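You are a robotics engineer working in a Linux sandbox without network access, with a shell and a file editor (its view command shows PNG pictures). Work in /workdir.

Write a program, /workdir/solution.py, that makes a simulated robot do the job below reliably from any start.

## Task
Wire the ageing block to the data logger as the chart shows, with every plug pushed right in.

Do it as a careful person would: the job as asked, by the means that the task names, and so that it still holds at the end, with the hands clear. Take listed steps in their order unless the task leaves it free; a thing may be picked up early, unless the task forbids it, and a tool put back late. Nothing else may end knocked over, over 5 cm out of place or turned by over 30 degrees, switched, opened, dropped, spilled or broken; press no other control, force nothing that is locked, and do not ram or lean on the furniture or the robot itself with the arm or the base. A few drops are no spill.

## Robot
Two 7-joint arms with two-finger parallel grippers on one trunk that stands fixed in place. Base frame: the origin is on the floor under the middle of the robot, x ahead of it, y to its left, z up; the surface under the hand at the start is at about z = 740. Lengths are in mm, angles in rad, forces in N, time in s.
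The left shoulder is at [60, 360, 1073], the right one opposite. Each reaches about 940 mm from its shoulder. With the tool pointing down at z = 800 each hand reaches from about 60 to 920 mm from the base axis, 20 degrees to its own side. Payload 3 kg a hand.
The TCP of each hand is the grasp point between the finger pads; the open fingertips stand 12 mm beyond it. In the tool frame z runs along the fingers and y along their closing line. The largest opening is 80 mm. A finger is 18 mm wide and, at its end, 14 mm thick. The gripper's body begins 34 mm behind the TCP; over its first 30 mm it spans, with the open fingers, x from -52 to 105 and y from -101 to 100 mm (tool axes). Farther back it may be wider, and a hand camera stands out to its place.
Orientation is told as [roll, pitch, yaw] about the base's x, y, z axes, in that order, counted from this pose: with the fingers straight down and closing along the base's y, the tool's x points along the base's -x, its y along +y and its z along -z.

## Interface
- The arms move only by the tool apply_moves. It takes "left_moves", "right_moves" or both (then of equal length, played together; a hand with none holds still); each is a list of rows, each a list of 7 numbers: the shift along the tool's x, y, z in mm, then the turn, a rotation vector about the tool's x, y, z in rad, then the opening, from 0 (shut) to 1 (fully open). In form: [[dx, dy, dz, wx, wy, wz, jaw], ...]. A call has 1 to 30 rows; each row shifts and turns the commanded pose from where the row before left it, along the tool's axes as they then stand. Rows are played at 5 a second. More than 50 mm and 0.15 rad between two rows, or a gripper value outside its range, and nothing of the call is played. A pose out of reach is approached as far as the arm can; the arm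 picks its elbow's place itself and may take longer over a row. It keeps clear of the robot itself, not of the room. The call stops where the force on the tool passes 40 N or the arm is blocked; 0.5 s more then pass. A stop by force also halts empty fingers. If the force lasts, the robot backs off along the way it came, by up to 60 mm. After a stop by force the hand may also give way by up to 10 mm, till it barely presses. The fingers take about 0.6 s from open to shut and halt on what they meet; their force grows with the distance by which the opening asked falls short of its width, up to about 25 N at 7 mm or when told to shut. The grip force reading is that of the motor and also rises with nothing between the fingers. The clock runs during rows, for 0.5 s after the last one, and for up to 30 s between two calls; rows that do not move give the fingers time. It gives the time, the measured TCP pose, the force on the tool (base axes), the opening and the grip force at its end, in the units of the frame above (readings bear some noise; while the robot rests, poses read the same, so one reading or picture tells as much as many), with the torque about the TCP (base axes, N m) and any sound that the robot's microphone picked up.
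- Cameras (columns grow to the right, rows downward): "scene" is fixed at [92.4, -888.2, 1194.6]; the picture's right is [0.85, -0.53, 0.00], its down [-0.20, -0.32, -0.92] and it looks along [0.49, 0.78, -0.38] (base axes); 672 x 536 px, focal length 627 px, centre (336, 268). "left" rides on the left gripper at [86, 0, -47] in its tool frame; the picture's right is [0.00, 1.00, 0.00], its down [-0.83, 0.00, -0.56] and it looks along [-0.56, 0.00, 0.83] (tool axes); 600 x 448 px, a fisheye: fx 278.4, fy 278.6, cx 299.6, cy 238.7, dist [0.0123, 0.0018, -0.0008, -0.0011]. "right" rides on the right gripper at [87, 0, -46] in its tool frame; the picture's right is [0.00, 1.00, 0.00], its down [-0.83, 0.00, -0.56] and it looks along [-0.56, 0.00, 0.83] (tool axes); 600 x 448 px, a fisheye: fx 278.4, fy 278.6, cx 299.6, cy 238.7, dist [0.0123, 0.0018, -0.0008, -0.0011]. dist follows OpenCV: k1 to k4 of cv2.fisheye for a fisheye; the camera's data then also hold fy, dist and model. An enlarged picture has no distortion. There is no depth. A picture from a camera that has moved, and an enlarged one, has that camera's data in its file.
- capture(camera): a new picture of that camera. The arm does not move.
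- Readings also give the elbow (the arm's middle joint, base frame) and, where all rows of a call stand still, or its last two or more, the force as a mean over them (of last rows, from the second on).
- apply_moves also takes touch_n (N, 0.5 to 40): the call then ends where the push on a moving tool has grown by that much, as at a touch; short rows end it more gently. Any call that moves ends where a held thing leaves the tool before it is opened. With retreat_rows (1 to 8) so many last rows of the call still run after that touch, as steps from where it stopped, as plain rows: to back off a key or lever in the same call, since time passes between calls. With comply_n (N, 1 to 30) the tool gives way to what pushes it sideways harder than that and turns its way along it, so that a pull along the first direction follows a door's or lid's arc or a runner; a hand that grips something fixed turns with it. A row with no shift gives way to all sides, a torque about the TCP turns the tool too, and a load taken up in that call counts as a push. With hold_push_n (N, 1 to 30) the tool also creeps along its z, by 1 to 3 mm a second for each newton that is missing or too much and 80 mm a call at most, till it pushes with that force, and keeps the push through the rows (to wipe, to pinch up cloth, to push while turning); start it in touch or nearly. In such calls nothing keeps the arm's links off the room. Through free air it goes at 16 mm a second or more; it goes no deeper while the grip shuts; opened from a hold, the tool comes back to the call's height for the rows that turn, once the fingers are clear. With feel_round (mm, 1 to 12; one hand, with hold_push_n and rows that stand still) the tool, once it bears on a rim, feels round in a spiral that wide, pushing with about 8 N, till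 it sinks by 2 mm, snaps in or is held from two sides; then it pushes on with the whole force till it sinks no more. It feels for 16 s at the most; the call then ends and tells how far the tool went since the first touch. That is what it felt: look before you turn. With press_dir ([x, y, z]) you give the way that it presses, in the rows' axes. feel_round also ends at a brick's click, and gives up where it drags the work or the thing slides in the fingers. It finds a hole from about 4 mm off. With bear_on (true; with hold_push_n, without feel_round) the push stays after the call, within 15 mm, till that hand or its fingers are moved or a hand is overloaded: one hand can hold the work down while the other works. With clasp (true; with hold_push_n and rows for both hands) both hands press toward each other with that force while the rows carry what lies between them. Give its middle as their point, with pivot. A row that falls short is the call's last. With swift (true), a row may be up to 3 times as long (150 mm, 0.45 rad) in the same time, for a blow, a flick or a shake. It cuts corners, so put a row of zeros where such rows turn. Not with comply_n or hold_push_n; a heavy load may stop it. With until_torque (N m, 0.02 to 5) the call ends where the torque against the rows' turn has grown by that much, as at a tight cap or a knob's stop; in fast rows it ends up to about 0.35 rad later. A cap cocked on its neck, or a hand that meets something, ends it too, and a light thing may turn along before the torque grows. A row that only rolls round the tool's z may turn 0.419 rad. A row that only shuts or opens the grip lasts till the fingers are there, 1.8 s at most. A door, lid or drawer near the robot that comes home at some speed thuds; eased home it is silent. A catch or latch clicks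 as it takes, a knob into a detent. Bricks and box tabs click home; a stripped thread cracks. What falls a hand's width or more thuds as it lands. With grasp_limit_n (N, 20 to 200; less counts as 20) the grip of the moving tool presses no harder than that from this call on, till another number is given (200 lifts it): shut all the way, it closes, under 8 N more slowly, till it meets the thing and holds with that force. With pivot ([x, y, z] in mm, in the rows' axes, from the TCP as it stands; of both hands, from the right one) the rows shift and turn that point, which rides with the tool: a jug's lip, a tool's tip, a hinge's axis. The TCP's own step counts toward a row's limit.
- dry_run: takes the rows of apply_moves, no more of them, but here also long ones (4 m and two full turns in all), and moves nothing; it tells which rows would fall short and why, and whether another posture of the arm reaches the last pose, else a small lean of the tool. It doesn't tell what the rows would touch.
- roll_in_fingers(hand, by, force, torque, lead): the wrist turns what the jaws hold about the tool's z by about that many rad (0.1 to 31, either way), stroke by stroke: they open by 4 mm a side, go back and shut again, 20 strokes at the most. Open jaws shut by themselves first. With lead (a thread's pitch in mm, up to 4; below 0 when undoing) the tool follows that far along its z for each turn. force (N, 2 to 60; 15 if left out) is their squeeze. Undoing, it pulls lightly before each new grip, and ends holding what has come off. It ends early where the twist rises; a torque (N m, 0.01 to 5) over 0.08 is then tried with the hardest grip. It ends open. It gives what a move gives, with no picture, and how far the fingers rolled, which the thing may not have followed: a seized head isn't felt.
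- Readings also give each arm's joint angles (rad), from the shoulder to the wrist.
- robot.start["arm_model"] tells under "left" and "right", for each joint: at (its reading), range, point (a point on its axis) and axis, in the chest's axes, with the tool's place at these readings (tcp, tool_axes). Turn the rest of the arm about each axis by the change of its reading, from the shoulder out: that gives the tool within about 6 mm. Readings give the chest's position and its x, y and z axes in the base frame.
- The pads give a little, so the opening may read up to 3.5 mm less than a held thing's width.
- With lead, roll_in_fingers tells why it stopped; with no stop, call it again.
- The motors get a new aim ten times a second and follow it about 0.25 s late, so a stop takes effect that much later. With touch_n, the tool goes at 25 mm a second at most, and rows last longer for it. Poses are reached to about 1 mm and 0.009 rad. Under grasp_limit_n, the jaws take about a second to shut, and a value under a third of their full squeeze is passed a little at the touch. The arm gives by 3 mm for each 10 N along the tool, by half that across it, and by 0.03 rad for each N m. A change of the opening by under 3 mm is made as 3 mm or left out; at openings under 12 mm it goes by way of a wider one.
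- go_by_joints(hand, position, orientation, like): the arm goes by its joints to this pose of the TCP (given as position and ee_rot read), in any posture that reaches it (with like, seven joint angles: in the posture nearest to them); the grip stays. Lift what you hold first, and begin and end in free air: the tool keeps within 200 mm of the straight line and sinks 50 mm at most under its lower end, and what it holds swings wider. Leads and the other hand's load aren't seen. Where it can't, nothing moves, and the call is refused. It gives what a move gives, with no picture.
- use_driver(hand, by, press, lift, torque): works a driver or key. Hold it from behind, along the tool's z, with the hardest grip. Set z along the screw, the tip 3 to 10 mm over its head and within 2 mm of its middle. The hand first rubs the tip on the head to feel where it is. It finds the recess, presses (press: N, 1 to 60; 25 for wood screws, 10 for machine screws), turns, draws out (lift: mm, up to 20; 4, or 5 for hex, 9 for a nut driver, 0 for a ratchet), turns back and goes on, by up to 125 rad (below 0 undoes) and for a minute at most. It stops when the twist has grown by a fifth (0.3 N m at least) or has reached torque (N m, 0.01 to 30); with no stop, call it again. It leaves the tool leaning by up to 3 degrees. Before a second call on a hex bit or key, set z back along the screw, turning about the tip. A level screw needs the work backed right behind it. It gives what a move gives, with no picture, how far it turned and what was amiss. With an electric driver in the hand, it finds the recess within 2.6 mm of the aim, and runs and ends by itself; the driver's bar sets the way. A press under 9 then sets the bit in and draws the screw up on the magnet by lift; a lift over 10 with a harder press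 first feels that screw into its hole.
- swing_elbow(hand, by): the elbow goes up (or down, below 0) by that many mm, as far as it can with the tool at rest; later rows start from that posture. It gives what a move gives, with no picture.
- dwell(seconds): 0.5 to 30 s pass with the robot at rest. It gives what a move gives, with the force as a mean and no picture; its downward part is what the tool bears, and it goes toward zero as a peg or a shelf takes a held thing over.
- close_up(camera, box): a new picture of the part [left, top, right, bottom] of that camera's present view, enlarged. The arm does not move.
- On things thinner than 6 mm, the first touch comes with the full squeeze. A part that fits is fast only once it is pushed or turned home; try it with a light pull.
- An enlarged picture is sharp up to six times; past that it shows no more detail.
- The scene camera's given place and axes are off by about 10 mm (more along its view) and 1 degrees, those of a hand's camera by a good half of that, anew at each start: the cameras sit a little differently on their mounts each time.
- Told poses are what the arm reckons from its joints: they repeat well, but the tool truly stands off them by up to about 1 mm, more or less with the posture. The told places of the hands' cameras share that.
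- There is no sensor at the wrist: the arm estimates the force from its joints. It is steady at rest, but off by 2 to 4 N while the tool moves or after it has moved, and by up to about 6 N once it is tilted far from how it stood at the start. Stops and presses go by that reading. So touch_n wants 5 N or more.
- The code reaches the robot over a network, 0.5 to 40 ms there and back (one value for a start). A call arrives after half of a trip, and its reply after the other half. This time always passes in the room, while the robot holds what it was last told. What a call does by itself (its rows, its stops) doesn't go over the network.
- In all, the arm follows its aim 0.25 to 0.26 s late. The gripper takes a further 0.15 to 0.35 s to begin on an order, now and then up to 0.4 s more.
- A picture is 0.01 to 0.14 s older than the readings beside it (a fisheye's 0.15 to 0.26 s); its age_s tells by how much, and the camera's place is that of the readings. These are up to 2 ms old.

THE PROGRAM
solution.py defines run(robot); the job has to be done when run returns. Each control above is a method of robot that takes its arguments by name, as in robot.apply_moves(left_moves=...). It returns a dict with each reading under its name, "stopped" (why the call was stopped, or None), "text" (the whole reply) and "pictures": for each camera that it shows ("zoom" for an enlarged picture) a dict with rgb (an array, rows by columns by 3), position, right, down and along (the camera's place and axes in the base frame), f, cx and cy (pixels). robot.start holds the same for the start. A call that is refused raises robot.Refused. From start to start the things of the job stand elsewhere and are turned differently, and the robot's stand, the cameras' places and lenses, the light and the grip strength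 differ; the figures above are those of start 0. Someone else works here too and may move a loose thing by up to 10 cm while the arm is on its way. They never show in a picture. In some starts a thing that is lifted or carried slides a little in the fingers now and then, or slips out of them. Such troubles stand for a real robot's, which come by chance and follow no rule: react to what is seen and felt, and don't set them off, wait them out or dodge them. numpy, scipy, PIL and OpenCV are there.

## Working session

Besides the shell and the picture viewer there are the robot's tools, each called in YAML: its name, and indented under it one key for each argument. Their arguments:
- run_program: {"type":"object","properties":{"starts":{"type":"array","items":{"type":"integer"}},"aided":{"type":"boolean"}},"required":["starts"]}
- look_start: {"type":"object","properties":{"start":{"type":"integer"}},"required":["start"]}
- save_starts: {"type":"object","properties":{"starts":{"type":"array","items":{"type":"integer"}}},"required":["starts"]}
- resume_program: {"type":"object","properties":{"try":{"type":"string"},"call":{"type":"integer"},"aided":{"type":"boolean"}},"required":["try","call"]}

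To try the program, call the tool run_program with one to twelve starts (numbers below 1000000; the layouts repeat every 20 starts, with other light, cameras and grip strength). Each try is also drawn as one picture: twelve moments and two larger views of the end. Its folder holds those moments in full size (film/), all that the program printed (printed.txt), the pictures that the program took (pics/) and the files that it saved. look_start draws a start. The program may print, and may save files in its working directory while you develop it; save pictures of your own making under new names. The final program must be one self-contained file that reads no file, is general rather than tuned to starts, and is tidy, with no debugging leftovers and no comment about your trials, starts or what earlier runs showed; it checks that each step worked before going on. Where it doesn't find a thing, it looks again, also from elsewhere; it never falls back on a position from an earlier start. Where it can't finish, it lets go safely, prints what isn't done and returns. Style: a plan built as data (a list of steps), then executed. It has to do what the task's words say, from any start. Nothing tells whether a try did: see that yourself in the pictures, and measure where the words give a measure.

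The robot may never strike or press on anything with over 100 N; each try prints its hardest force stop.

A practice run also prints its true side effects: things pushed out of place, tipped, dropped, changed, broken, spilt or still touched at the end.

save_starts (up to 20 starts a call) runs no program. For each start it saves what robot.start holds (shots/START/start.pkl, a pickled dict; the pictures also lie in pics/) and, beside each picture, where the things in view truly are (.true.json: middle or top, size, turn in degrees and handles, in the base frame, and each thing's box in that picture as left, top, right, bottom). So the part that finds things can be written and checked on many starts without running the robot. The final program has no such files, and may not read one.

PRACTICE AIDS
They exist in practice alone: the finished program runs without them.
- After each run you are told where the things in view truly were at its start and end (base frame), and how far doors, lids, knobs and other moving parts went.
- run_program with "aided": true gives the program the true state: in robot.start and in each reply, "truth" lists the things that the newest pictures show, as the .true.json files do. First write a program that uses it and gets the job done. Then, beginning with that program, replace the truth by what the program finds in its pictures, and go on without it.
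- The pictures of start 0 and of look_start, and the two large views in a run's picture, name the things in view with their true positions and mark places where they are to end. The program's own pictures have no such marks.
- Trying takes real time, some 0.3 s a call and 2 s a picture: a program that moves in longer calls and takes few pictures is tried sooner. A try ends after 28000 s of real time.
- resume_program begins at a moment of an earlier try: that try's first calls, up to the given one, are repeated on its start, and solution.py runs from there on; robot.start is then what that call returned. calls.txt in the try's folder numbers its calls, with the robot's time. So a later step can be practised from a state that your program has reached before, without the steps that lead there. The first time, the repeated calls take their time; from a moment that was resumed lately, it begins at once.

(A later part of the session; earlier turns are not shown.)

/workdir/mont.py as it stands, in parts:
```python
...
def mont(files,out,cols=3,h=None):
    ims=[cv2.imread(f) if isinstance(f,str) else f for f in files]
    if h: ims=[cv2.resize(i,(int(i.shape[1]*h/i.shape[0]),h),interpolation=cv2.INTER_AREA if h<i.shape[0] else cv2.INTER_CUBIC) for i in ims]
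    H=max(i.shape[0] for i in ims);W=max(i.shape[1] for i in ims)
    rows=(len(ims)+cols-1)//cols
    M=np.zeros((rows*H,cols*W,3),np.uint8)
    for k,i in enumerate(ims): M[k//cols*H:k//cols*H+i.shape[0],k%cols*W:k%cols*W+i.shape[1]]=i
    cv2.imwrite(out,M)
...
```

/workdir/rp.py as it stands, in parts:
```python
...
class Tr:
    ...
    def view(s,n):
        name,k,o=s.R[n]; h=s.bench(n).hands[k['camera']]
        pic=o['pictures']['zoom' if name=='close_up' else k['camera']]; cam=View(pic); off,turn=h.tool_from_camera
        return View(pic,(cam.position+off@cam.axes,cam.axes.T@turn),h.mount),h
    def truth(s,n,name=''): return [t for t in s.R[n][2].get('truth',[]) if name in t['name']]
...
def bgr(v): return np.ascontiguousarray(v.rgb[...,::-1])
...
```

```bash
cd /workdir; cat devrun.py rec.py dv.py; cat lg sm; cat fake.py; nproc; free -g; ls; ls tries 2>/dev/null | tail -20
```

```text
"""dev driver"""
import sys,time; sys.path.insert(0,'/workdir')
from rec import *
import core
from core import *
np.set_printoptions(precision=1,suppress=True)
def LL(*a): L(*[round(float(x),2) if isinstance(x,(float,np.floating)) else x for x in a])
core.L=LL
def P(*a): L('!!',*a)
core.print=P
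def show(x):
    return x.name if isinstance(x,Hand) else (x.hand.name,x.about,x.lean) if isinstance(x,Grip) else (x.centre,round(float(x.heading))) if isinstance(x,Plug) else (x.position,round(float(x.yaw)),x.lean) if isinstance(x,Pose) else x if isinstance(x,str) else ''
def trace(name):
    f=getattr(Wirer,name)
    def g(s,*a,**k):
        LL('  >',name,*map(show,a))
        if name=='pull': LL('  > expect',*[show(p[0]) for p in s.lying.values() if len(p)==1])
        o=f(s,*a,**k)
        if name=='pick' and s.hands['left'].robot.truth and PEEK: a[0].hand.look()
        return o
    setattr(Wirer,name,g)
PEEK=True
for n in('pick','pull','put_down','nudge','topple'): trace(n)
_look=Hand.look
def look(h,box=None):
    v=_look(h,box)
    if h.opening==0 and h.width>15:
        for t in h.robot.truth:
            if 'plug' in t['name'] and np.linalg.norm(np.array(t['centre'])-v.tool[0])<30:
                A=body_axes(yaw_of(v.tool[1])); LL('  > held',(np.array(t['centre'])-v.tool[0])@A-[11,0,-9.7],t['tilt']-90)
    return v
Hand.look=look
def dev(robot,resume=None,stop=99,tries=4):
    r=Rec(robot); t0=time.time(); L('T0',time.strftime('%H:%M:%S'))
    if resume: b=restore(r,*resume); k0=resume[1]
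    else:
        b=Wirer(r); k0=0
        for s in SURVEY:
            if not attempt(b,s): return
        b.steps=wiring_steps(b)+[('inspect',),('withdraw',)]; L(b.steps)
    for k,s in enumerate(b.steps):
        if k<k0: continue
        if k>=stop: break
        checkpoint(b,r,k); L('==',s)
        if not attempt(b,s,tries): P('FAILED',s); break
    P('plugged',''.join(sorted(b.plugged)),'strayed',round(b.strayed(b.logger)),'real',round(time.time()-t0),'cpu',round(time.process_time()),time.strftime('%H:%M:%S'))
    print(len(b.plugged))
"""dev: robot proxy that logs and records"""
import pickle,numpy as np,os,time,builtins,sys,traceback
LOG=open('log.txt','a',buffering=1)
def L(*a): print(*a,file=LOG)
class Rec:
    def __init__(s,robot):
        s._r=robot; s.start=robot.start; s.Refused=robot.Refused; s.n=0; s.npic=0; s.truth=[]
        s.f=open('rec.pkl','wb'); pickle.dump(('start',{},dict(robot.start)),s.f)
    def __getattr__(s,name):
        fn=getattr(s._r,name)
        def call(**k):
            o=fn(**k); s.n+=1
            pickle.dump((name,k,o),s.f); s.f.flush()
            who=[f.name for f in traceback.extract_stack()[:-1] if f.filename.endswith('core.py') and f.name not in('move','feel','fly','look','run','look_from','travel')][-2:]
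            if name=='apply_moves':
                h='left' if 'left_moves' in k else 'right'
                L(f'#{s.n}','/'.join(who),h[0],len(k[h+'_moves']),o[h+'_position'],np.degrees(o[h+'_ee_rot']).round().astype(int).tolist(),'F',o[h+'_force'],'w',o[h+'_gripper_width'],o['stopped'] or '',[l for l in o['text'].split('\n') if 'sound' in l or 'heard' in l or 'felt' in l or 'short' in l] or '')
            elif name=='dry_run': L(f'#{s.n}','dry',o['text'][:150])
            else: L(f'#{s.n}','/'.join(who),name,k.get('camera',''))
            s.truth=o.get('truth',s.truth)
            return o
        return call
def checkpoint(b,r,tag):
    for h in b.hands.values(): h.robot=None
    rep={n:h.reply for n,h in b.hands.items()}
    pickle.dump((r.n,b),open(f'state_{tag}.pkl','wb'))
    for h in b.hands.values(): h.robot=r
    L(f'== checkpoint {tag} call {r.n}')
def restore(r,tr,tag):
    r.n,b=pickle.load(open(f'/workdir/runs/{tr}/state_{tag}.pkl','rb'))
    for h in b.hands.values(): h.robot=r
    return b
import sys,glob,pickle,json,importlib.util,numpy as np,cv2,time
def build():
    s=''.join(open(f).read() for f in sorted(glob.glob('/workdir/src/*.py')))
    open('/workdir/core.py','w').write(s)
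build()
sys.path.insert(0,'/workdir')
from core import *
import core
from mont import mont
def vload(f,h='right',mount=np.zeros(7)):
    p=pickle.load(open(f,'rb')); r=p['read']
    return View(p,(np.array(r[h+'_position']),Rotation.from_euler('xyz',r[h+'_ee_rot']).as_matrix()@np.diag([-1.,1,-1])),mount)
np.set_printoptions(precision=2,suppress=True,linewidth=200)
#!/bin/bash
# lg run from to
sed -n "$2,$3p" /workdir/runs/$1/log.txt | sed 's/stopped in row \([0-9]*\) ([a-z]* hand): the force on the tool changed.*/TOUCH\1/; s/stopped in row \([0-9]*\) ([a-z]* hand): the force on the tool passed its limit at \([0-9]*\).*/FORCE\2/; s/, /,/g; s/; the commanded pose is now the measured one//; s/stopped in row [0-9]* ([a-z]* hand): //; s/array//g' | cut -c1-${4:-170}
#!/bin/bash
# summary of runs
for d in /workdir/runs/$1*; do echo "--- $(basename $d) calls $(grep -c '^#' $d/log.txt) pulls $(grep -c '> pull' $d/log.txt) nudges $(grep -c '> nudge' $d/log.txt) putdowns $(grep -c '> put_down' $d/log.txt) feels $(grep -c 'feel_for_hole' $d/log.txt) dry- $(grep ' dry ' $d/log.txt | grep -vc 'every row')"; grep -n "^!!\|passed its limit\|pop\|thud\|left the tool" $d/log.txt | grep -v chart: | sed 's/stopped in row \([0-9]*\) ([a-z]* hand): the force on the tool passed its limit at \([0-9]*\).*/FORCE\2/; s/, /,/g' | cut -c1-${2:-170}; tail -3 $d/printed.txt | grep -v '^[0-9]*$'; done
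from rp import *
class Fake:
    class Refused(Exception): pass
    def __init__(s,b): s.b=b; s.w=21.2; s.n=0
    def dry_run(s,**k): return {'text':'every row is in reach'}
    def go_by_joints(s,hand,**k): return s.b.hands[hand].reply
    def apply_moves(s,**k):
        n='left' if 'left_moves' in k else 'right'; h=s.b.hands[n]; p,A=h.aim
        for r in k[n+'_moves']:
            assert np.linalg.norm(r[:3])<=50 and np.linalg.norm(r[3:6])<=.15 and 0<=r[6]<=1,r
            p=p+A@r[:3]; A=A@Rotation.from_rotvec(r[3:6]).as_matrix()
        o=dict(h.reply); o[n+'_position']=p; o[n+'_ee_rot']=Rotation.from_matrix(A@tool_axes(0,0).T).as_euler('xyz'); o[n+'_gripper_width']=max(s.w,80*r[6]); o['stopped']=None; o.pop('heard',0)
        if 'feel_round' in k: o['stopped']='it sank'; o[n+'_position']=p+A@k['press_dir']*17
        s.n+=1; return o
def load(run,n):
    T=Tr(run); v,h=T.view(n); b=T.bench(n); b.held=None; b.snags=[]; b.goes=0
    for bx,f in((b.block,35),(b.logger,9)): bx.__dict__['firmness']=f
    F=Fake(b)
    for x in b.hands.values(): x.robot=F; x.look=lambda box=None: v; x.shade=h.shade
    b.note_boxes=lambda v,w: w
    return b,F
if __name__=='__main__':
    core.L=print
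    for run,n,col,sock,w in(('026_start10',360,'yellow','1',12.4),('026_start10',329,'yellow','1',21.2),('026_start0',71,'green','C',21.2),('026_start0',49,'green','C',21.2)):
        b,F=load(run,n); F.w=w; t=time.time()
        for nm in('pick','put_down','pull','topple','nudge'):
            def g(*a,f=getattr(b,nm),nm=nm): print(' ',nm,[(x.centre,round(x.heading)) if isinstance(x,Plug) else (x.hand.name,x.about,x.lean) if isinstance(x,Grip) else '' for x in a],round(time.time()-t,1)); return f(*a)
            setattr(b,nm,g)
        b.make_room=lambda s:0
        attempt(b,('connect',col,sock),2); print(F.n)
    b.inspect()
2
               total        used        free      shared  buff/cache   available
Mem:               3           0           3           0           0           3
Swap:              0           0           0
__pycache__
aid1.py
ba0.py
cam.py
core.py
data
devlib.py
devrun.py
dv.py
fake.py
lay.py
lays.py
lg
mont.py
obs.pkl
ov.py
ov2.py
pics
prof.py
rec.py
rp.py
runs
shots
sm
solution.py
src
src_old1
src_old2
start0
t1.py
t10.py
t11.py
t12.py
t13.py
t14.py
t15.py
t16.py
t17.py
t18.py
t19.py
t2.py
t3.py
t4.py
t5.py
t6.py
t7.py
t8.py
t9.py
v
x0.npy
zooms.pkl
```

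```bash
cd /workdir; cat lays.py; ls v | head -50; ls runs | tail -12; ls runs/031_start0 | head -30; ./sm 031
```

```text
from dv import *
from lay import boxes
COL=dict(red=(40,40,220),yellow=(0,200,230),green=(40,150,40),blue=(220,110,30),black=(20,20,20))
def things(i):
    T=json.load(open(f'data/{i}/truth.json'))
    for f in glob.glob(f'shots/{i}/pics/*.true.json')+glob.glob(f'shots/{i}/*.true.json'):
        j=json.load(open(f)); j=j['things'] if isinstance(j,dict) and 'things' in j else j
        T=T+[t for t in j if isinstance(t,dict)]
    out=[]
    for t in T:
        if not any(o['name']==t['name'] and np.linalg.norm(np.array(o['centre'])-t['centre'])<10 for o in out): out.append(t)
    return out
def schem(i,S=.33):
    im=np.full((int(750*S),int(1400*S),3),225,np.uint8)
    px=lambda p:(int((700-p[1])*S*16),int((950-p[0])*S*16))
    for t in things(i):
        n=t['name']
        if 'lead' in n:
            c=t['corners']; cv2.polylines(im,[np.int32([px(p) for p in c])],True,COL[n.split()[0]],1,cv2.LINE_AA,4)
        elif 'size' in t:
            h=t['yaw']+90; c=np.array(t['centre'])
            if 'plug' in n:
                P=[c+a*ahead(h)+b*leftward(h) for a,b in((-21,-11),(13,-11),(28,0),(13,11),(-21,11))]
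                cv2.fillPoly(im,[np.int32([px(p) for p in P])],COL[n.split()[0]],cv2.LINE_AA,4)
            elif n in('ageing block','data logger'):
                P=[c+a*ahead(h)+b*leftward(h) for a,b in((-60,-105),(60,-105),(60,105),(-60,105))]
                cv2.fillPoly(im,[np.int32([px(p) for p in P])],(150,150,150) if 'block' in n else (130,90,70),cv2.LINE_AA,4)
            elif 'chart' in n:
                P=[c+a*ahead(h)+b*leftward(h) for a,b in((-88,-125),(74,-125),(74,125),(-88,125))]
                cv2.polylines(im,[np.int32([px(p) for p in P])],True,(100,100,100),1,cv2.LINE_AA,4)
    cv2.line(im,px((400,700)),px((400,-700)),(200,200,200),1,8,4); cv2.line(im,px((200,0)),px((950,0)),(200,200,200),1,8,4)
    cv2.putText(im,str(i),(3,16),0,.6,(0,0,0),2); cv2.rectangle(im,(0,0),im.shape[1::-1],(0,0,0),1)
    return im
if __name__=='__main__': mont([schem(i) for i in range(20)],'v/m.png',4)
c10.png
c12.png
m.png
m2.png
map0.png
map1.png
map10.png
map11.png
map12.png
map13.png
map14.png
map15.png
map16.png
map17.png
map18.png
map19.png
map2.png
map3.png
map4.png
map5.png
map6.png
map7.png
map8.png
map9.png
sc.png
sc0.png
sc1.png
sc2.png
sc3.png
sc4.png
026_start0
026_start10
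027_start10
028_start10
029_start10
030_start10
031_start0
031_start1
031_start2
031_start5
031_start7
031_start8
calls.txt
film
film.png
log.txt
pics
printed.txt
rec.pkl
solution.py
state_0.pkl
state_1.pkl
state_10.pkl
state_11.pkl
state_2.pkl
state_3.pkl
state_4.pkl
state_5.pkl
state_6.pkl
state_7.pkl
state_8.pkl
state_9.pkl
--- 031_start0 calls 558 pulls 5 nudges 6 putdowns 6 feels 15 dry- 0
81:!! connect green 4: the green plug did not find socket 4
159:!! connect green C: the green plug did not find socket C
285:!! connect red 2: the hand no longer gets to socket 2
604:!! connect yellow 1: the hand no longer gets to socket 1
671:!! plugged 12345ABCDE strayed 24 real 1983 cpu 54 01:13:48
--- 031_start1 calls 231 pulls 3 nudges 0 putdowns 3 feels 3 dry- 0
193:#168 insert/push_home l 3 [713.7,47.9,800.4] [0,-17,2] F [-7.6,2.4,2.3] w 21.3 FORCE40
201:!! connect green C: the green plug did not find socket C
228:!! connect green C: the green plug lay on its side
248:!! connect green C: the green plug lay on its side
268:!! connect green C: the green plug lay on its side
269:!! FAILED ('connect','green','C')
270:!! plugged 4 strayed 1 real 746 cpu 30 00:53:15
--- 031_start2 calls 168 pulls 2 nudges 0 putdowns 1 feels 2 dry- 0
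89:!! connect green C: the green plug did not find socket C
136:!! connect green C: the green plug lay on its side
156:!! connect green C: the green plug lay on its side
196:!! connect green C: the green plug lay on its side
197:!! FAILED ('connect','green','C')
198:!! plugged 4 strayed 1 real 603 cpu 25 00:49:50
--- 031_start5 calls 541 pulls 1 nudges 4 putdowns 7 feels 19 dry- 0
182:!! connect blue 5: the blue plug did not find socket 5
252:#213 insert/carry r 30 [515.1,-130.0,865.1] [0,-20,-6] F [-1.9,-0.2,-0.2] w 0.0 stopped in row 25 (right hand): the held thing left the tool; the commanded pose is no
253:!! connect red 2: the right arm stopped: stopped in row 25 (right hand): the held thing left the tool; the commanded pose is now the measured one
467:!! connect yellow 1: the hand no longer gets to socket 1
531:!! connect yellow 1: the hand no longer gets to socket 1
583:!! connect yellow 1: the hand no longer gets to socket 1
634:!! connect yellow 1: the hand no longer gets to socket 1
635:!! FAILED ('connect','yellow','1')
636:!! plugged 245ABCD strayed 26 real 2207 cpu 44 01:16:35
--- 031_start7 calls 231 pulls 0 nudges 0 putdowns 0 feels 1 dry- 0
112:!! connect green C: no loose green plug was found
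156:!! connect green C: no loose green plug was found
200:!! connect green C: no loose green plug was found
245:!! connect green C: no loose green plug was found
246:!! FAILED ('connect','green','C')
247:!! plugged 4 strayed 1 real 614 cpu 32 00:50:03
--- 031_start8 calls 107 pulls 0 nudges 1 putdowns 0 feels 2 dry- 0
14:!! calibrate left: the left camera's pictures disagree by 0.7 mm
116:!! connect blue D: the right arm stopped: it fell short
120:!! connect blue D: the right arm stopped: it fell short
124:!! connect blue D: the right arm stopped: it fell short
128:!! connect blue D: the right arm stopped: it fell short
129:!! FAILED ('connect','blue','D')
130:!! plugged 4C strayed 2 real 426 cpu 23 00:46:54
```

View /workdir/start0/pics/000_scene.png

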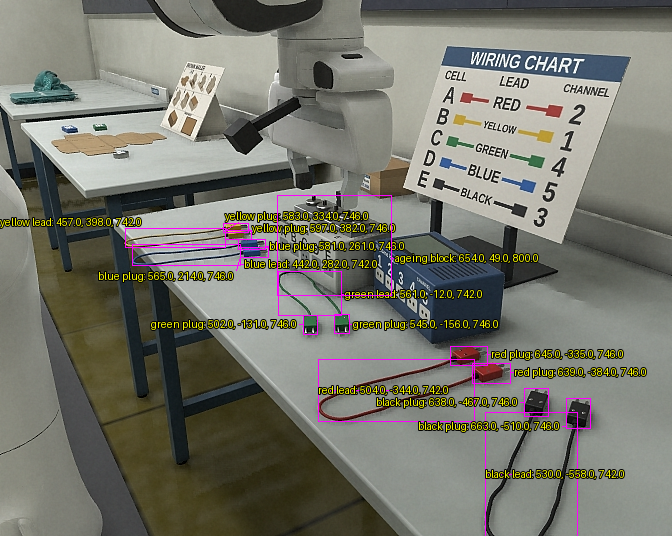

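```bash
cd /workdir; python lays.py; cat ov2.py rp.py
```

```text
"""ov2.py run:from-to ... : maps with marks, skipping duplicates"""
from ov import *
import re
ims=[]
for a in sys.argv[1:]:
    run,_,rg=a.partition(':'); T=Tr(run); lo,hi=map(int,rg.split('-'))
    lines=open(f'runs/{run}/log.txt').read().split('\n')
    for i,l in enumerate(lines):
        if 'find_plugs/map_round capture' in l and lo<=int(l.split()[0][1:])<=hi:
            n=int(l.split()[0][1:]); im,px=flat(T,n,560,380); txt=''
            for l in lines[i+1:]:
                if 'find_plugs/map_round capture' in l: break
                if l.startswith('  > ') and 'held' not in l and 'expect' not in l:
                    pts=[[float(x) for x in m.replace(',',' ').split()] for m in re.findall(r'\[([^\]]*)\]',l)]; txt+=' '+l.split()[1]
                    for p in pts: cv2.circle(im,px(p),5,(255,0,255) if 'pull' in l else (255,255,0) if 'pick' in l else (0,0,0),2)
                    if len(pts)>1: cv2.line(im,px(pts[0]),px(pts[1]),(255,0,255),1)
            cv2.putText(im,txt,(4,355),0,.55,(0,255,255),2)
            ims.append(im)
mont(ims[:16],'v/m.png',4 if len(ims)>6 else 3,300 if len(ims)>6 else 0)
from dv import *
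class Tr:
    def __init__(s,run):
        s.run=run; f=open(f'/workdir/runs/{run}/rec.pkl','rb'); R=[]
        while 1:
            try: R.append(pickle.load(f))
            except Exception: break
        st=sorted((pickle.load(open(p,'rb')) for p in glob.glob(f'/workdir/runs/{run}/state_*.pkl')),key=lambda x:x[0])
        s.states=st; s.off=0
        l=next(l for l in open(f'/workdir/runs/{run}/log.txt') if l.startswith('#')); s.off=int(l.split()[0][1:])-1
        s.R={i+s.off:r for i,r in enumerate(R)}
    def bench(s,n): return [b for k,b in s.states if k<=n][-1] if s.states[0][0]<=n else s.states[0][1]
    def view(s,n):
        name,k,o=s.R[n]; h=s.bench(n).hands[k['camera']]
        pic=o['pictures']['zoom' if name=='close_up' else k['camera']]; cam=View(pic); off,turn=h.tool_from_camera
        return View(pic,(cam.position+off@cam.axes,cam.axes.T@turn),h.mount),h
    def truth(s,n,name=''): return [t for t in s.R[n][2].get('truth',[]) if name in t['name']]
    def pics(s): return [n for n,r in s.R.items() if r[0] in('capture','close_up')]
def bgr(v): return np.ascontiguousarray(v.rgb[...,::-1])
def draw(im,v,plug,col=(0,255,255),z=1):
    C=Solid(plug.centre,plug.axes,PLUG_HALF).corners()
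    for i in range(8):
        for b in(1,2,4):
            if i&b==0: cv2.line(im,*[tuple(np.int32((v.project(C[j])+.5)*z*16-8)) for j in(i,i|b)],col,1,cv2.LINE_AA,4)
def tplug(t):
    p=Plug(t['name'].split()[0],np.array(t['centre']),wrap(t['yaw']+90),t['tilt']-90.); p.centre=p.point(-4); return p
def gam(im,g=.7): return np.uint8(255*(im/255)**g)
```

View /workdir/v/m.png

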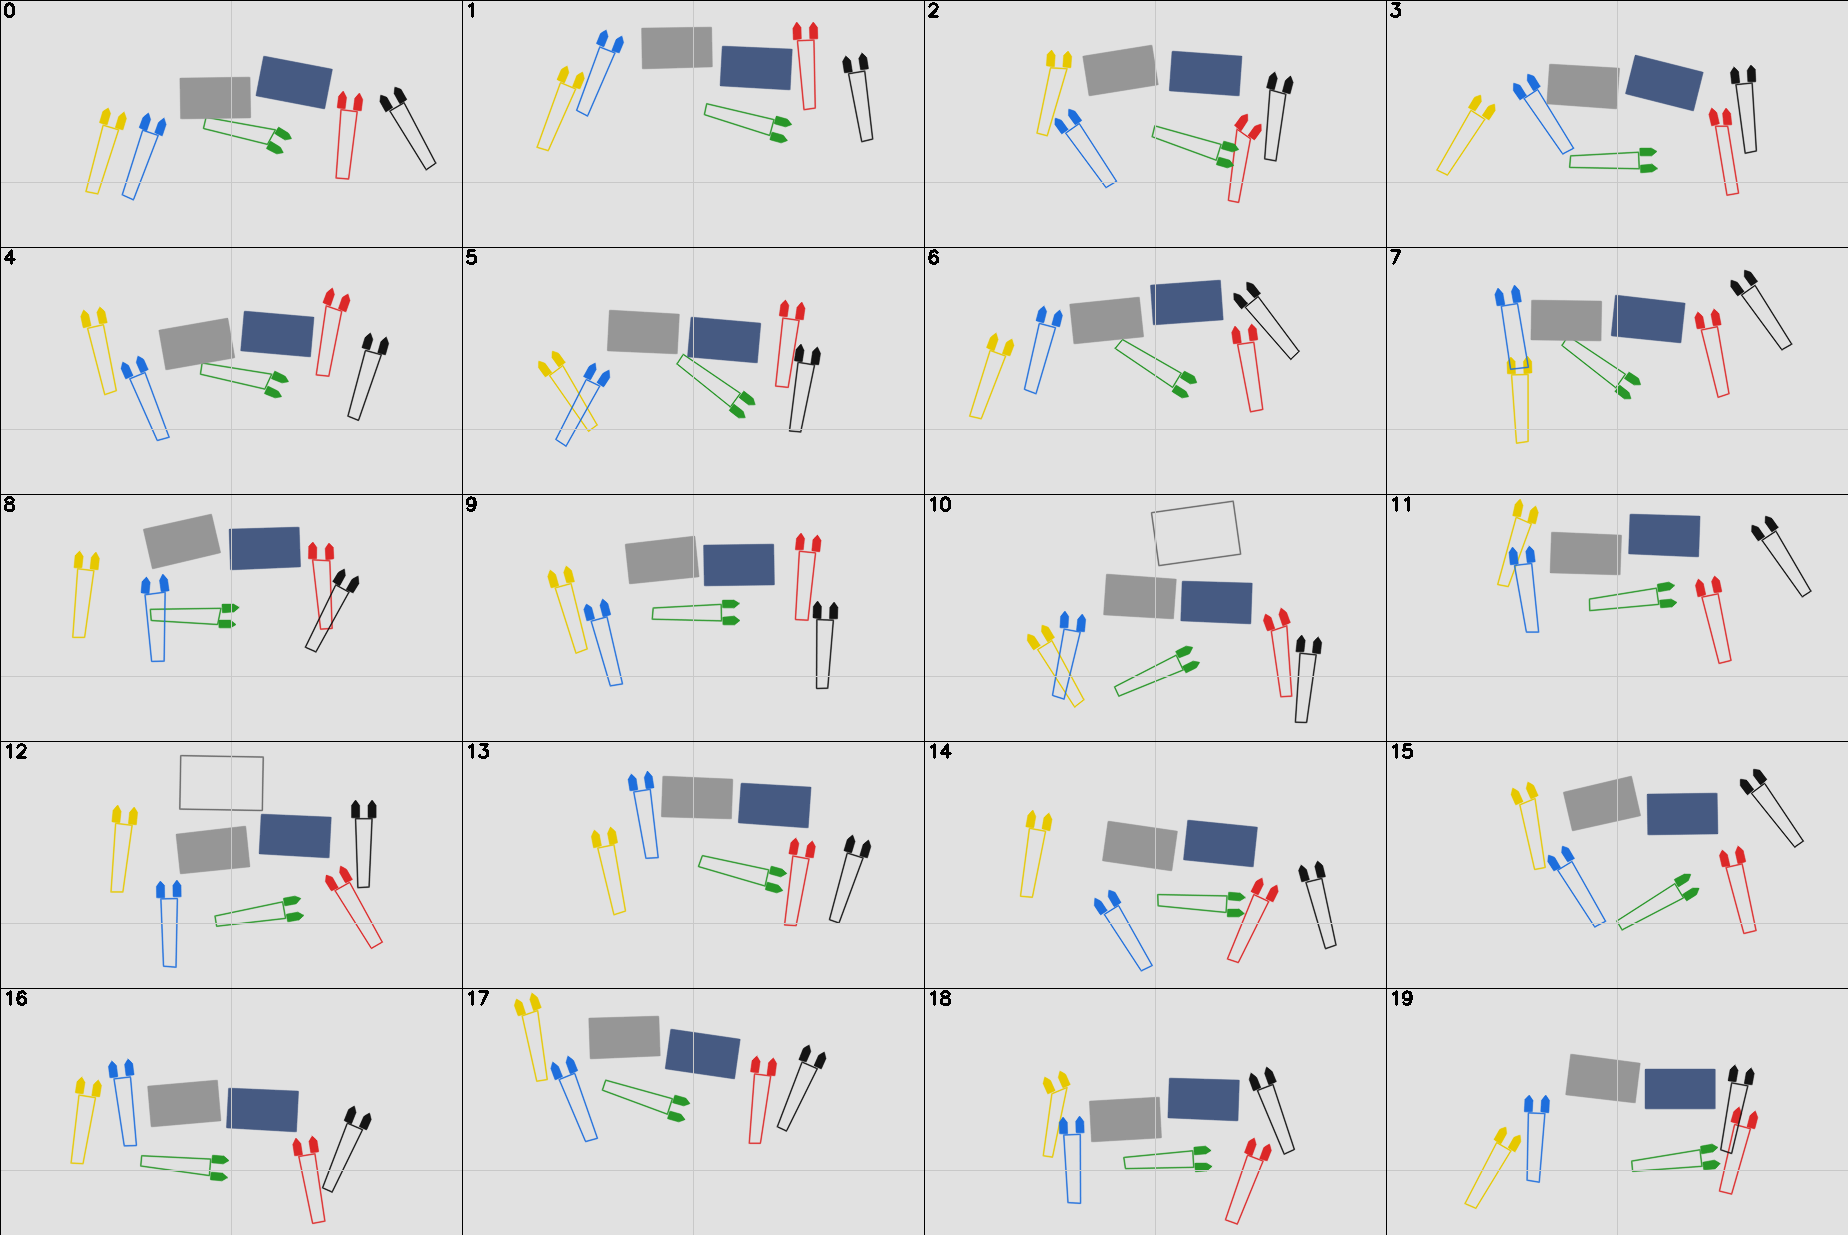

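```bash
cd /workdir; df -h /workdir | tail -1; du -sh runs; ./lg 031_start8 100 122 200; python - <<'E'
from rp import *
T=Tr('031_start8')
for n in range(98,106):
    if n in T.R and T.R[n][0]=='apply_moves': print(n,T.R[n][2]['text'][:400].replace('\n',' | '),T.R[n][2]['right_joint angles'])
E
./lg 031_start7 40 72 150; ls runs/031_start7/film
```

```text
/dev/vda        252G  3.5G   78G   5% /
1.8G	runs
#86 insert/push_home l 3 [701.9,-145.6,794.9] [0,-17,3] F [-19.1,4.0,3.2] w 21.4  
#87 insert/push_home l 3 [706.5,-145.3,794.9] [0,-17,2] F [-15.2,1.1,1.0] w 21.2  ['heard: snap']
#88 insert/let_go l 2 [706.6,-145.4,794.8] [0,-17,2] F [-16.2,2.2,2.9] w 21.2  
#89 let_go/set_opening l 5 [711.9,-143.9,795.0] [0,-18,2] F [-0.2,-0.7,-0.2] w 27.1  
#90 insert/let_go l 4 [703.7,-144.0,835.0] [0,-18,2] F [-0.9,-0.1,-1.0] w 27.1  
== checkpoint 2 call 90
== ('connect','blue','D')
  > nudge 
#91 relocate/park l 19 [371.6,471.8,1017.8] [0,0,0] F [-1.0,-0.2,-0.5] w 27.1  
#92 nudge/relocate r 14 [595.5,-108.0,889.8] [0,-38,2] F [0.2,-1.9,-0.5] w 80.0  
#93 nudge/relocate capture right
#94 make_room/nudge r 7 [704.5,-27.0,904.1] [1,12,3] F [0.2,-2.2,0.5] w 0.0  
#95 make_room/nudge r 8 [704.8,-25.5,826.4] [0,12,3] F [0.4,-1.5,2.5] w 0.0  
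#96 make_room/nudge r 13 [744.1,-17.1,836.7] [0,12,3] F [-16.6,8.0,7.2] w 0.0  
#97 make_room/nudge r 5 [738.5,-24.7,902.8] [0,12,3] F [0.6,-1.4,-0.6] w 0.0  
#98 nudge/relocate r 9 [737.1,-25.3,903.2] [0,11,3] F [-0.1,-1.6,0.3] w 0.0  ['right hand out of reach,approached as far as the arm can: row 1 (row 1: joint 4 at its end (1 is at the shoulder); short 
!! connect blue D: the right arm stopped: it fell short
#99 attempt/recover l 1 [372.3,471.6,1017.7] [0,0,0] F [-1.4,0.1,0.6] w 27.1  
#100 attempt/recover r 1 [737.2,-25.3,904.9] [0,11,3] F [0.6,0.0,0.0] w 0.0  
#101 withdraw/park r 15 [736.3,-27.1,905.9] [0,12,3] F [0.3,-0.8,0.0] w 0.0  ['right hand out of reach,approached as far as the arm can: row 1 (row 1: joint 4 at its end (1 is at the shoulder); short 
!! connect blue D: the right arm stopped: it fell short
#102 attempt/recover l 1 [372.3,471.5,1017.7] [0,0,0] F [-1.5,0.0,0.7] w 27.1  
#103 attempt/recover r 1 [737.0,-26.8,905.4] [0,11,3] F [0.2,-0.5,0.2] w 0.0  
98 time_s: 197.3 | left_position: [372.3, 471.6, 1017.7] | left_ee_rot: [-0.003, 0.0, -0.003] | left_force: [-1.6, 0.0, 0.6] | left_ft_torque: [-0.19, -0.19, -0.09] | left_gripper_width: 27.1 | left_grip_force: 0.0 | left_joint angles: [-2.361, 1.197, 2.117, 2.723, -0.929, 1.433, 0.417] | left_elbow: [-88.9, 605.7, 1228.0] | right_position: [737.1, -25.3, 903.2] | right_ee_rot: [0.002, 0.199, 0.052] | right_force: [-0.1,  [0.394, 1.454, 0.66, 0.112, -0.572, 1.78, 0.422]
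99 time_s: 198.0 | left_position: [372.3, 471.6, 1017.7] | left_ee_rot: [-0.003, 0.0, -0.003] | left_force: [-1.4, 0.1, 0.6] | left_ft_torque: [-0.19, -0.18, -0.09] | left_gripper_width: 27.1 | left_grip_force: 0.0 | left_joint angles: [-2.363, 1.197, 2.117, 2.723, -0.929, 1.433, 0.417] | left_elbow: [-88.9, 605.7, 1228.0] | right_position: [737.0, -25.1, 902.9] | right_ee_rot: [0.002, 0.199, 0.052] | right_force: [-0.1,  [0.396, 1.454, 0.66, 0.112, -0.572, 1.78, 0.422]
100 time_s: 198.8 | left_position: [372.3, 471.6, 1017.7] | left_ee_rot: [-0.003, 0.0, -0.003] | left_force: [-1.4, 0.1, 0.6] | left_ft_torque: [-0.2, -0.17, -0.09] | left_gripper_width: 27.1 | left_grip_force: 0.2 | left_joint angles: [-2.361, 1.197, 2.117, 2.723, -0.929, 1.433, 0.417] | left_elbow: [-88.9, 605.7, 1228.0] | right_position: [737.2, -25.3, 904.9] | right_ee_rot: [0.002, 0.199, 0.052] | right_force: [0.6, 0. [0.394, 1.45, 0.66, 0.113, -0.571, 1.782, 0.422]
101 time_s: 199.5 | left_position: [372.2, 471.6, 1017.7] | left_ee_rot: [-0.003, 0.0, -0.003] | left_force: [-1.5, 0.1, 0.6] | left_ft_torque: [-0.19, -0.19, -0.09] | left_gripper_width: 27.1 | left_grip_force: 0.1 | left_joint angles: [-2.361, 1.197, 2.117, 2.723, -0.929, 1.433, 0.417] | left_elbow: [-88.9, 605.7, 1228.0] | right_position: [736.3, -27.1, 905.9] | right_ee_rot: [-0.005, 0.202, 0.05] | right_force: [0.3, - [0.389, 1.449, 0.733, 0.119, -0.648, 1.792, 0.428]
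102 time_s: 200.2 | left_position: [372.3, 471.5, 1017.7] | left_ee_rot: [-0.003, 0.0, -0.003] | left_force: [-1.5, 0.0, 0.7] | left_ft_torque: [-0.19, -0.18, -0.09] | left_gripper_width: 27.1 | left_grip_force: 0.0 | left_joint angles: [-2.361, 1.197, 2.117, 2.723, -0.929, 1.433, 0.417] | left_elbow: [-88.9, 605.7, 1228.0] | right_position: [736.4, -27.0, 906.0] | right_ee_rot: [-0.005, 0.202, 0.05] | right_force: [0.6, - [0.389, 1.449, 0.731, 0.119, -0.648, 1.792, 0.428]
103 time_s: 201.1 | left_position: [372.3, 471.6, 1017.7] | left_ee_rot: [-0.003, 0.0, -0.003] | left_force: [-1.4, 0.2, 0.6] | left_ft_torque: [-0.21, -0.17, -0.09] | left_gripper_width: 27.1 | left_grip_force: 0.0 | left_joint angles: [-2.361, 1.197, 2.117, 2.723, -0.929, 1.433, 0.417] | left_elbow: [-88.9, 605.7, 1228.0] | right_position: [737.0, -26.8, 905.4] | right_ee_rot: [0.002, 0.199, 0.05] | right_force: [0.2, -0 [0.394, 1.457, 0.733, 0.101, -0.646, 1.789, 0.421]
104 time_s: 201.8 | left_position: [372.3, 471.6, 1017.7] | left_ee_rot: [-0.003, 0.0, -0.003] | left_force: [-1.4, 0.1, 0.6] | left_ft_torque: [-0.2, -0.18, -0.09] | left_gripper_width: 27.1 | left_grip_force: 0.2 | left_joint angles: [-2.361, 1.197, 2.117, 2.723, -0.929, 1.433, 0.417] | left_elbow: [-88.9, 605.7, 1228.0] | right_position: [736.5, -27.1, 905.7] | right_ee_rot: [0.002, 0.199, 0.052] | right_force: [0.8, -0 [0.394, 1.461, 0.763, 0.096, -0.675, 1.794, 0.421]
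105 time_s: 202.5 | left_position: [372.2, 471.5, 1017.7] | left_ee_rot: [0.004, -0.005, -0.003] | left_force: [-1.1, -0.3, 0.2] | left_ft_torque: [-0.09, -0.22, -0.07] | left_gripper_width: 27.1 | left_grip_force: 0.0 | left_joint angles: [-2.365, 1.197, 2.121, 2.726, -0.935, 1.431, 0.421] | left_elbow: [-89.1, 605.1, 1228.1] | right_position: [736.8, -27.1, 905.9] | right_ee_rot: [0.002, 0.199, 0.052] | right_force: [0.6 [0.394, 1.459, 0.763, 0.094, -0.675, 1.794, 0.421]
#38 dry every row is in reach
#39 survey_leads/map_round l 14 [553.4,33.1,973.5] [0,15,0] F [0.1,0.5,1.0] w 80.0  
#40 survey_leads/map_round capture left
[('connect','green','4'),('connect','green','C'),('connect','yellow','B'),('connect','yellow','1'),('connect','blue','D'),('connect','blue','5'),('con
== checkpoint 0 call 40
== ('connect','green','4')
#41 manages/park l 12 [369.5,470.1,1019.9] [0,0,0] F [0.4,-1.2,0.5] w 80.0  
#42 dry every row is in reach
#43 find_plugs/map_round r 14 [566.2,-42.1,973.1] [0,15,0] F [-0.1,-0.4,-1.4] w 80.0  
#44 find_plugs/map_round capture right
#45 manages/park r 12 [369.9,-470.2,1020.4] [0,0,0] F [-0.2,0.3,-1.2] w 80.0  
#46 dry every row is in reach
  > pick ('left',0.0,20.0) (([553.6,-42.7,746.5]),-126)
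#47 fetch/pick l 20 [557.5,-36.5,839.5] [0,-20,-126] F [0.2,0.8,0.7] w 29.3  
#48 fetch/pick capture left
#49 fetch/pick l 4 [556.5,-35.7,781.1] [0,-20,-125] F [1.0,0.8,1.9] w 29.3  
#50 fetch/pick l 6 [556.8,-34.6,756.4] [0,-20,-125] F [-1.0,-0.1,1.6] w 29.3  
#51 pick/set_opening l 5 [556.8,-34.7,756.5] [0,-20,-125] F [-0.9,-0.3,2.2] w 21.2  
#52 connect/fetch capture left
  > held [ 0.3  1.1 -0. ] 0
#53 insert/carry l 23 [585.8,-120.0,865.5] [0,-20,-6] F [0.6,-2.8,-1.9] w 21.2  
#54 connect/insert capture left
  > held [-0.1  0.3 -0.2] 0
#55 connect/insert l 14 [623.5,-122.6,794.7] [0,-19,-6] F [0.4,-1.0,0.3] w 21.2  
#56 insert/feel_for_hole l 2 [639.1,-124.0,796.2] [1,-18,-6] F [-0.9,-0.6,0.9] w 21.2 it sank and bears again,or is held from two sides 
#57 insert/push_home l 3 [639.2,-124.1,796.2] [1,-18,-6] F [-13.0,6.6,4.2] w 21.2  
#58 insert/push_home l 3 [641.9,-125.7,795.3] [0,-18,-6] F [-14.2,5.1,1.8] w 21.2  
#59 insert/push_home l 3 [646.7,-125.6,795.2] [0,-18,-6] F [-9.4,0.2,-1.0] w 21.2  ['heard: snap']
#60 insert/let_go l 2 [646.7,-125.8,795.2] [0,-18,-6] F [-10.6,1.2,-0.7] w 21.2  
#61 let_go/set_opening l 5 [650.7,-125.4,796.0] [0,-19,-6] F [0.6,-0.3,-0.7] w 27.3  
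#62 insert/let_go l 4 [643.3,-124.2,835.7] [0,-19,-6] F [-0.8,-0.9,-1.4] w 27.3  
== checkpoint 1 call 62
== ('connect','green','C')
00_0s.png
01_21s.png
02_51s.png
03_74s.png
04_96s.png
05_118s.png
06_154s.png
07_182s.png
08_219s.png
09_261s.png
10_326s.png
11_362s.png
```

```bash
cd /workdir; python - <<'E'
from rp import *
T=Tr('031_start7')
ims=[bgr(T.view(n)[0]) for n in (44,52,54)]+[cv2.imread(f'runs/031_start7/film/{f}') for f in('04_96s.png','05_118s.png')]
ims=[cv2.resize(i,(600,448)) for i in ims]
mont(ims,'v/m.png',3)
for n in (44,52,54,66): 
    if n in T.R: print(n,[(t['name'],t['centre'],t.get('yaw'),t.get('tilt')) for t in T.truth(n,'green')])
E
```

```text
44 [('green lead', [612.0, 82.0, 742.0], None, None), ('green plug', [551.0, -46.0, 746.0], 145.0, 90), ('green plug', [510.0, -17.0, 746.0], 144.0, 90)]
52 [('green lead', [611.0, 82.0, 742.0], None, None), ('green plug', [550.0, -45.0, 747.0], 146.0, 90), ('green plug', [510.0, -17.0, 746.0], 144.0, 90)]
54 [('green lead', [449.0, -70.0, 695.0], None, None), ('green plug', [597.0, -121.0, 856.0], -96.0, 90), ('green plug', [408.0, -39.0, 459.0], 143.0, 10)]
66 [('green lead', [475.0, -100.0, 687.0], None, None), ('green plug', [657.0, -127.0, 785.0], -96.0, 90), ('green plug', [436.0, -99.0, 474.0], 177.0, 3)]
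```

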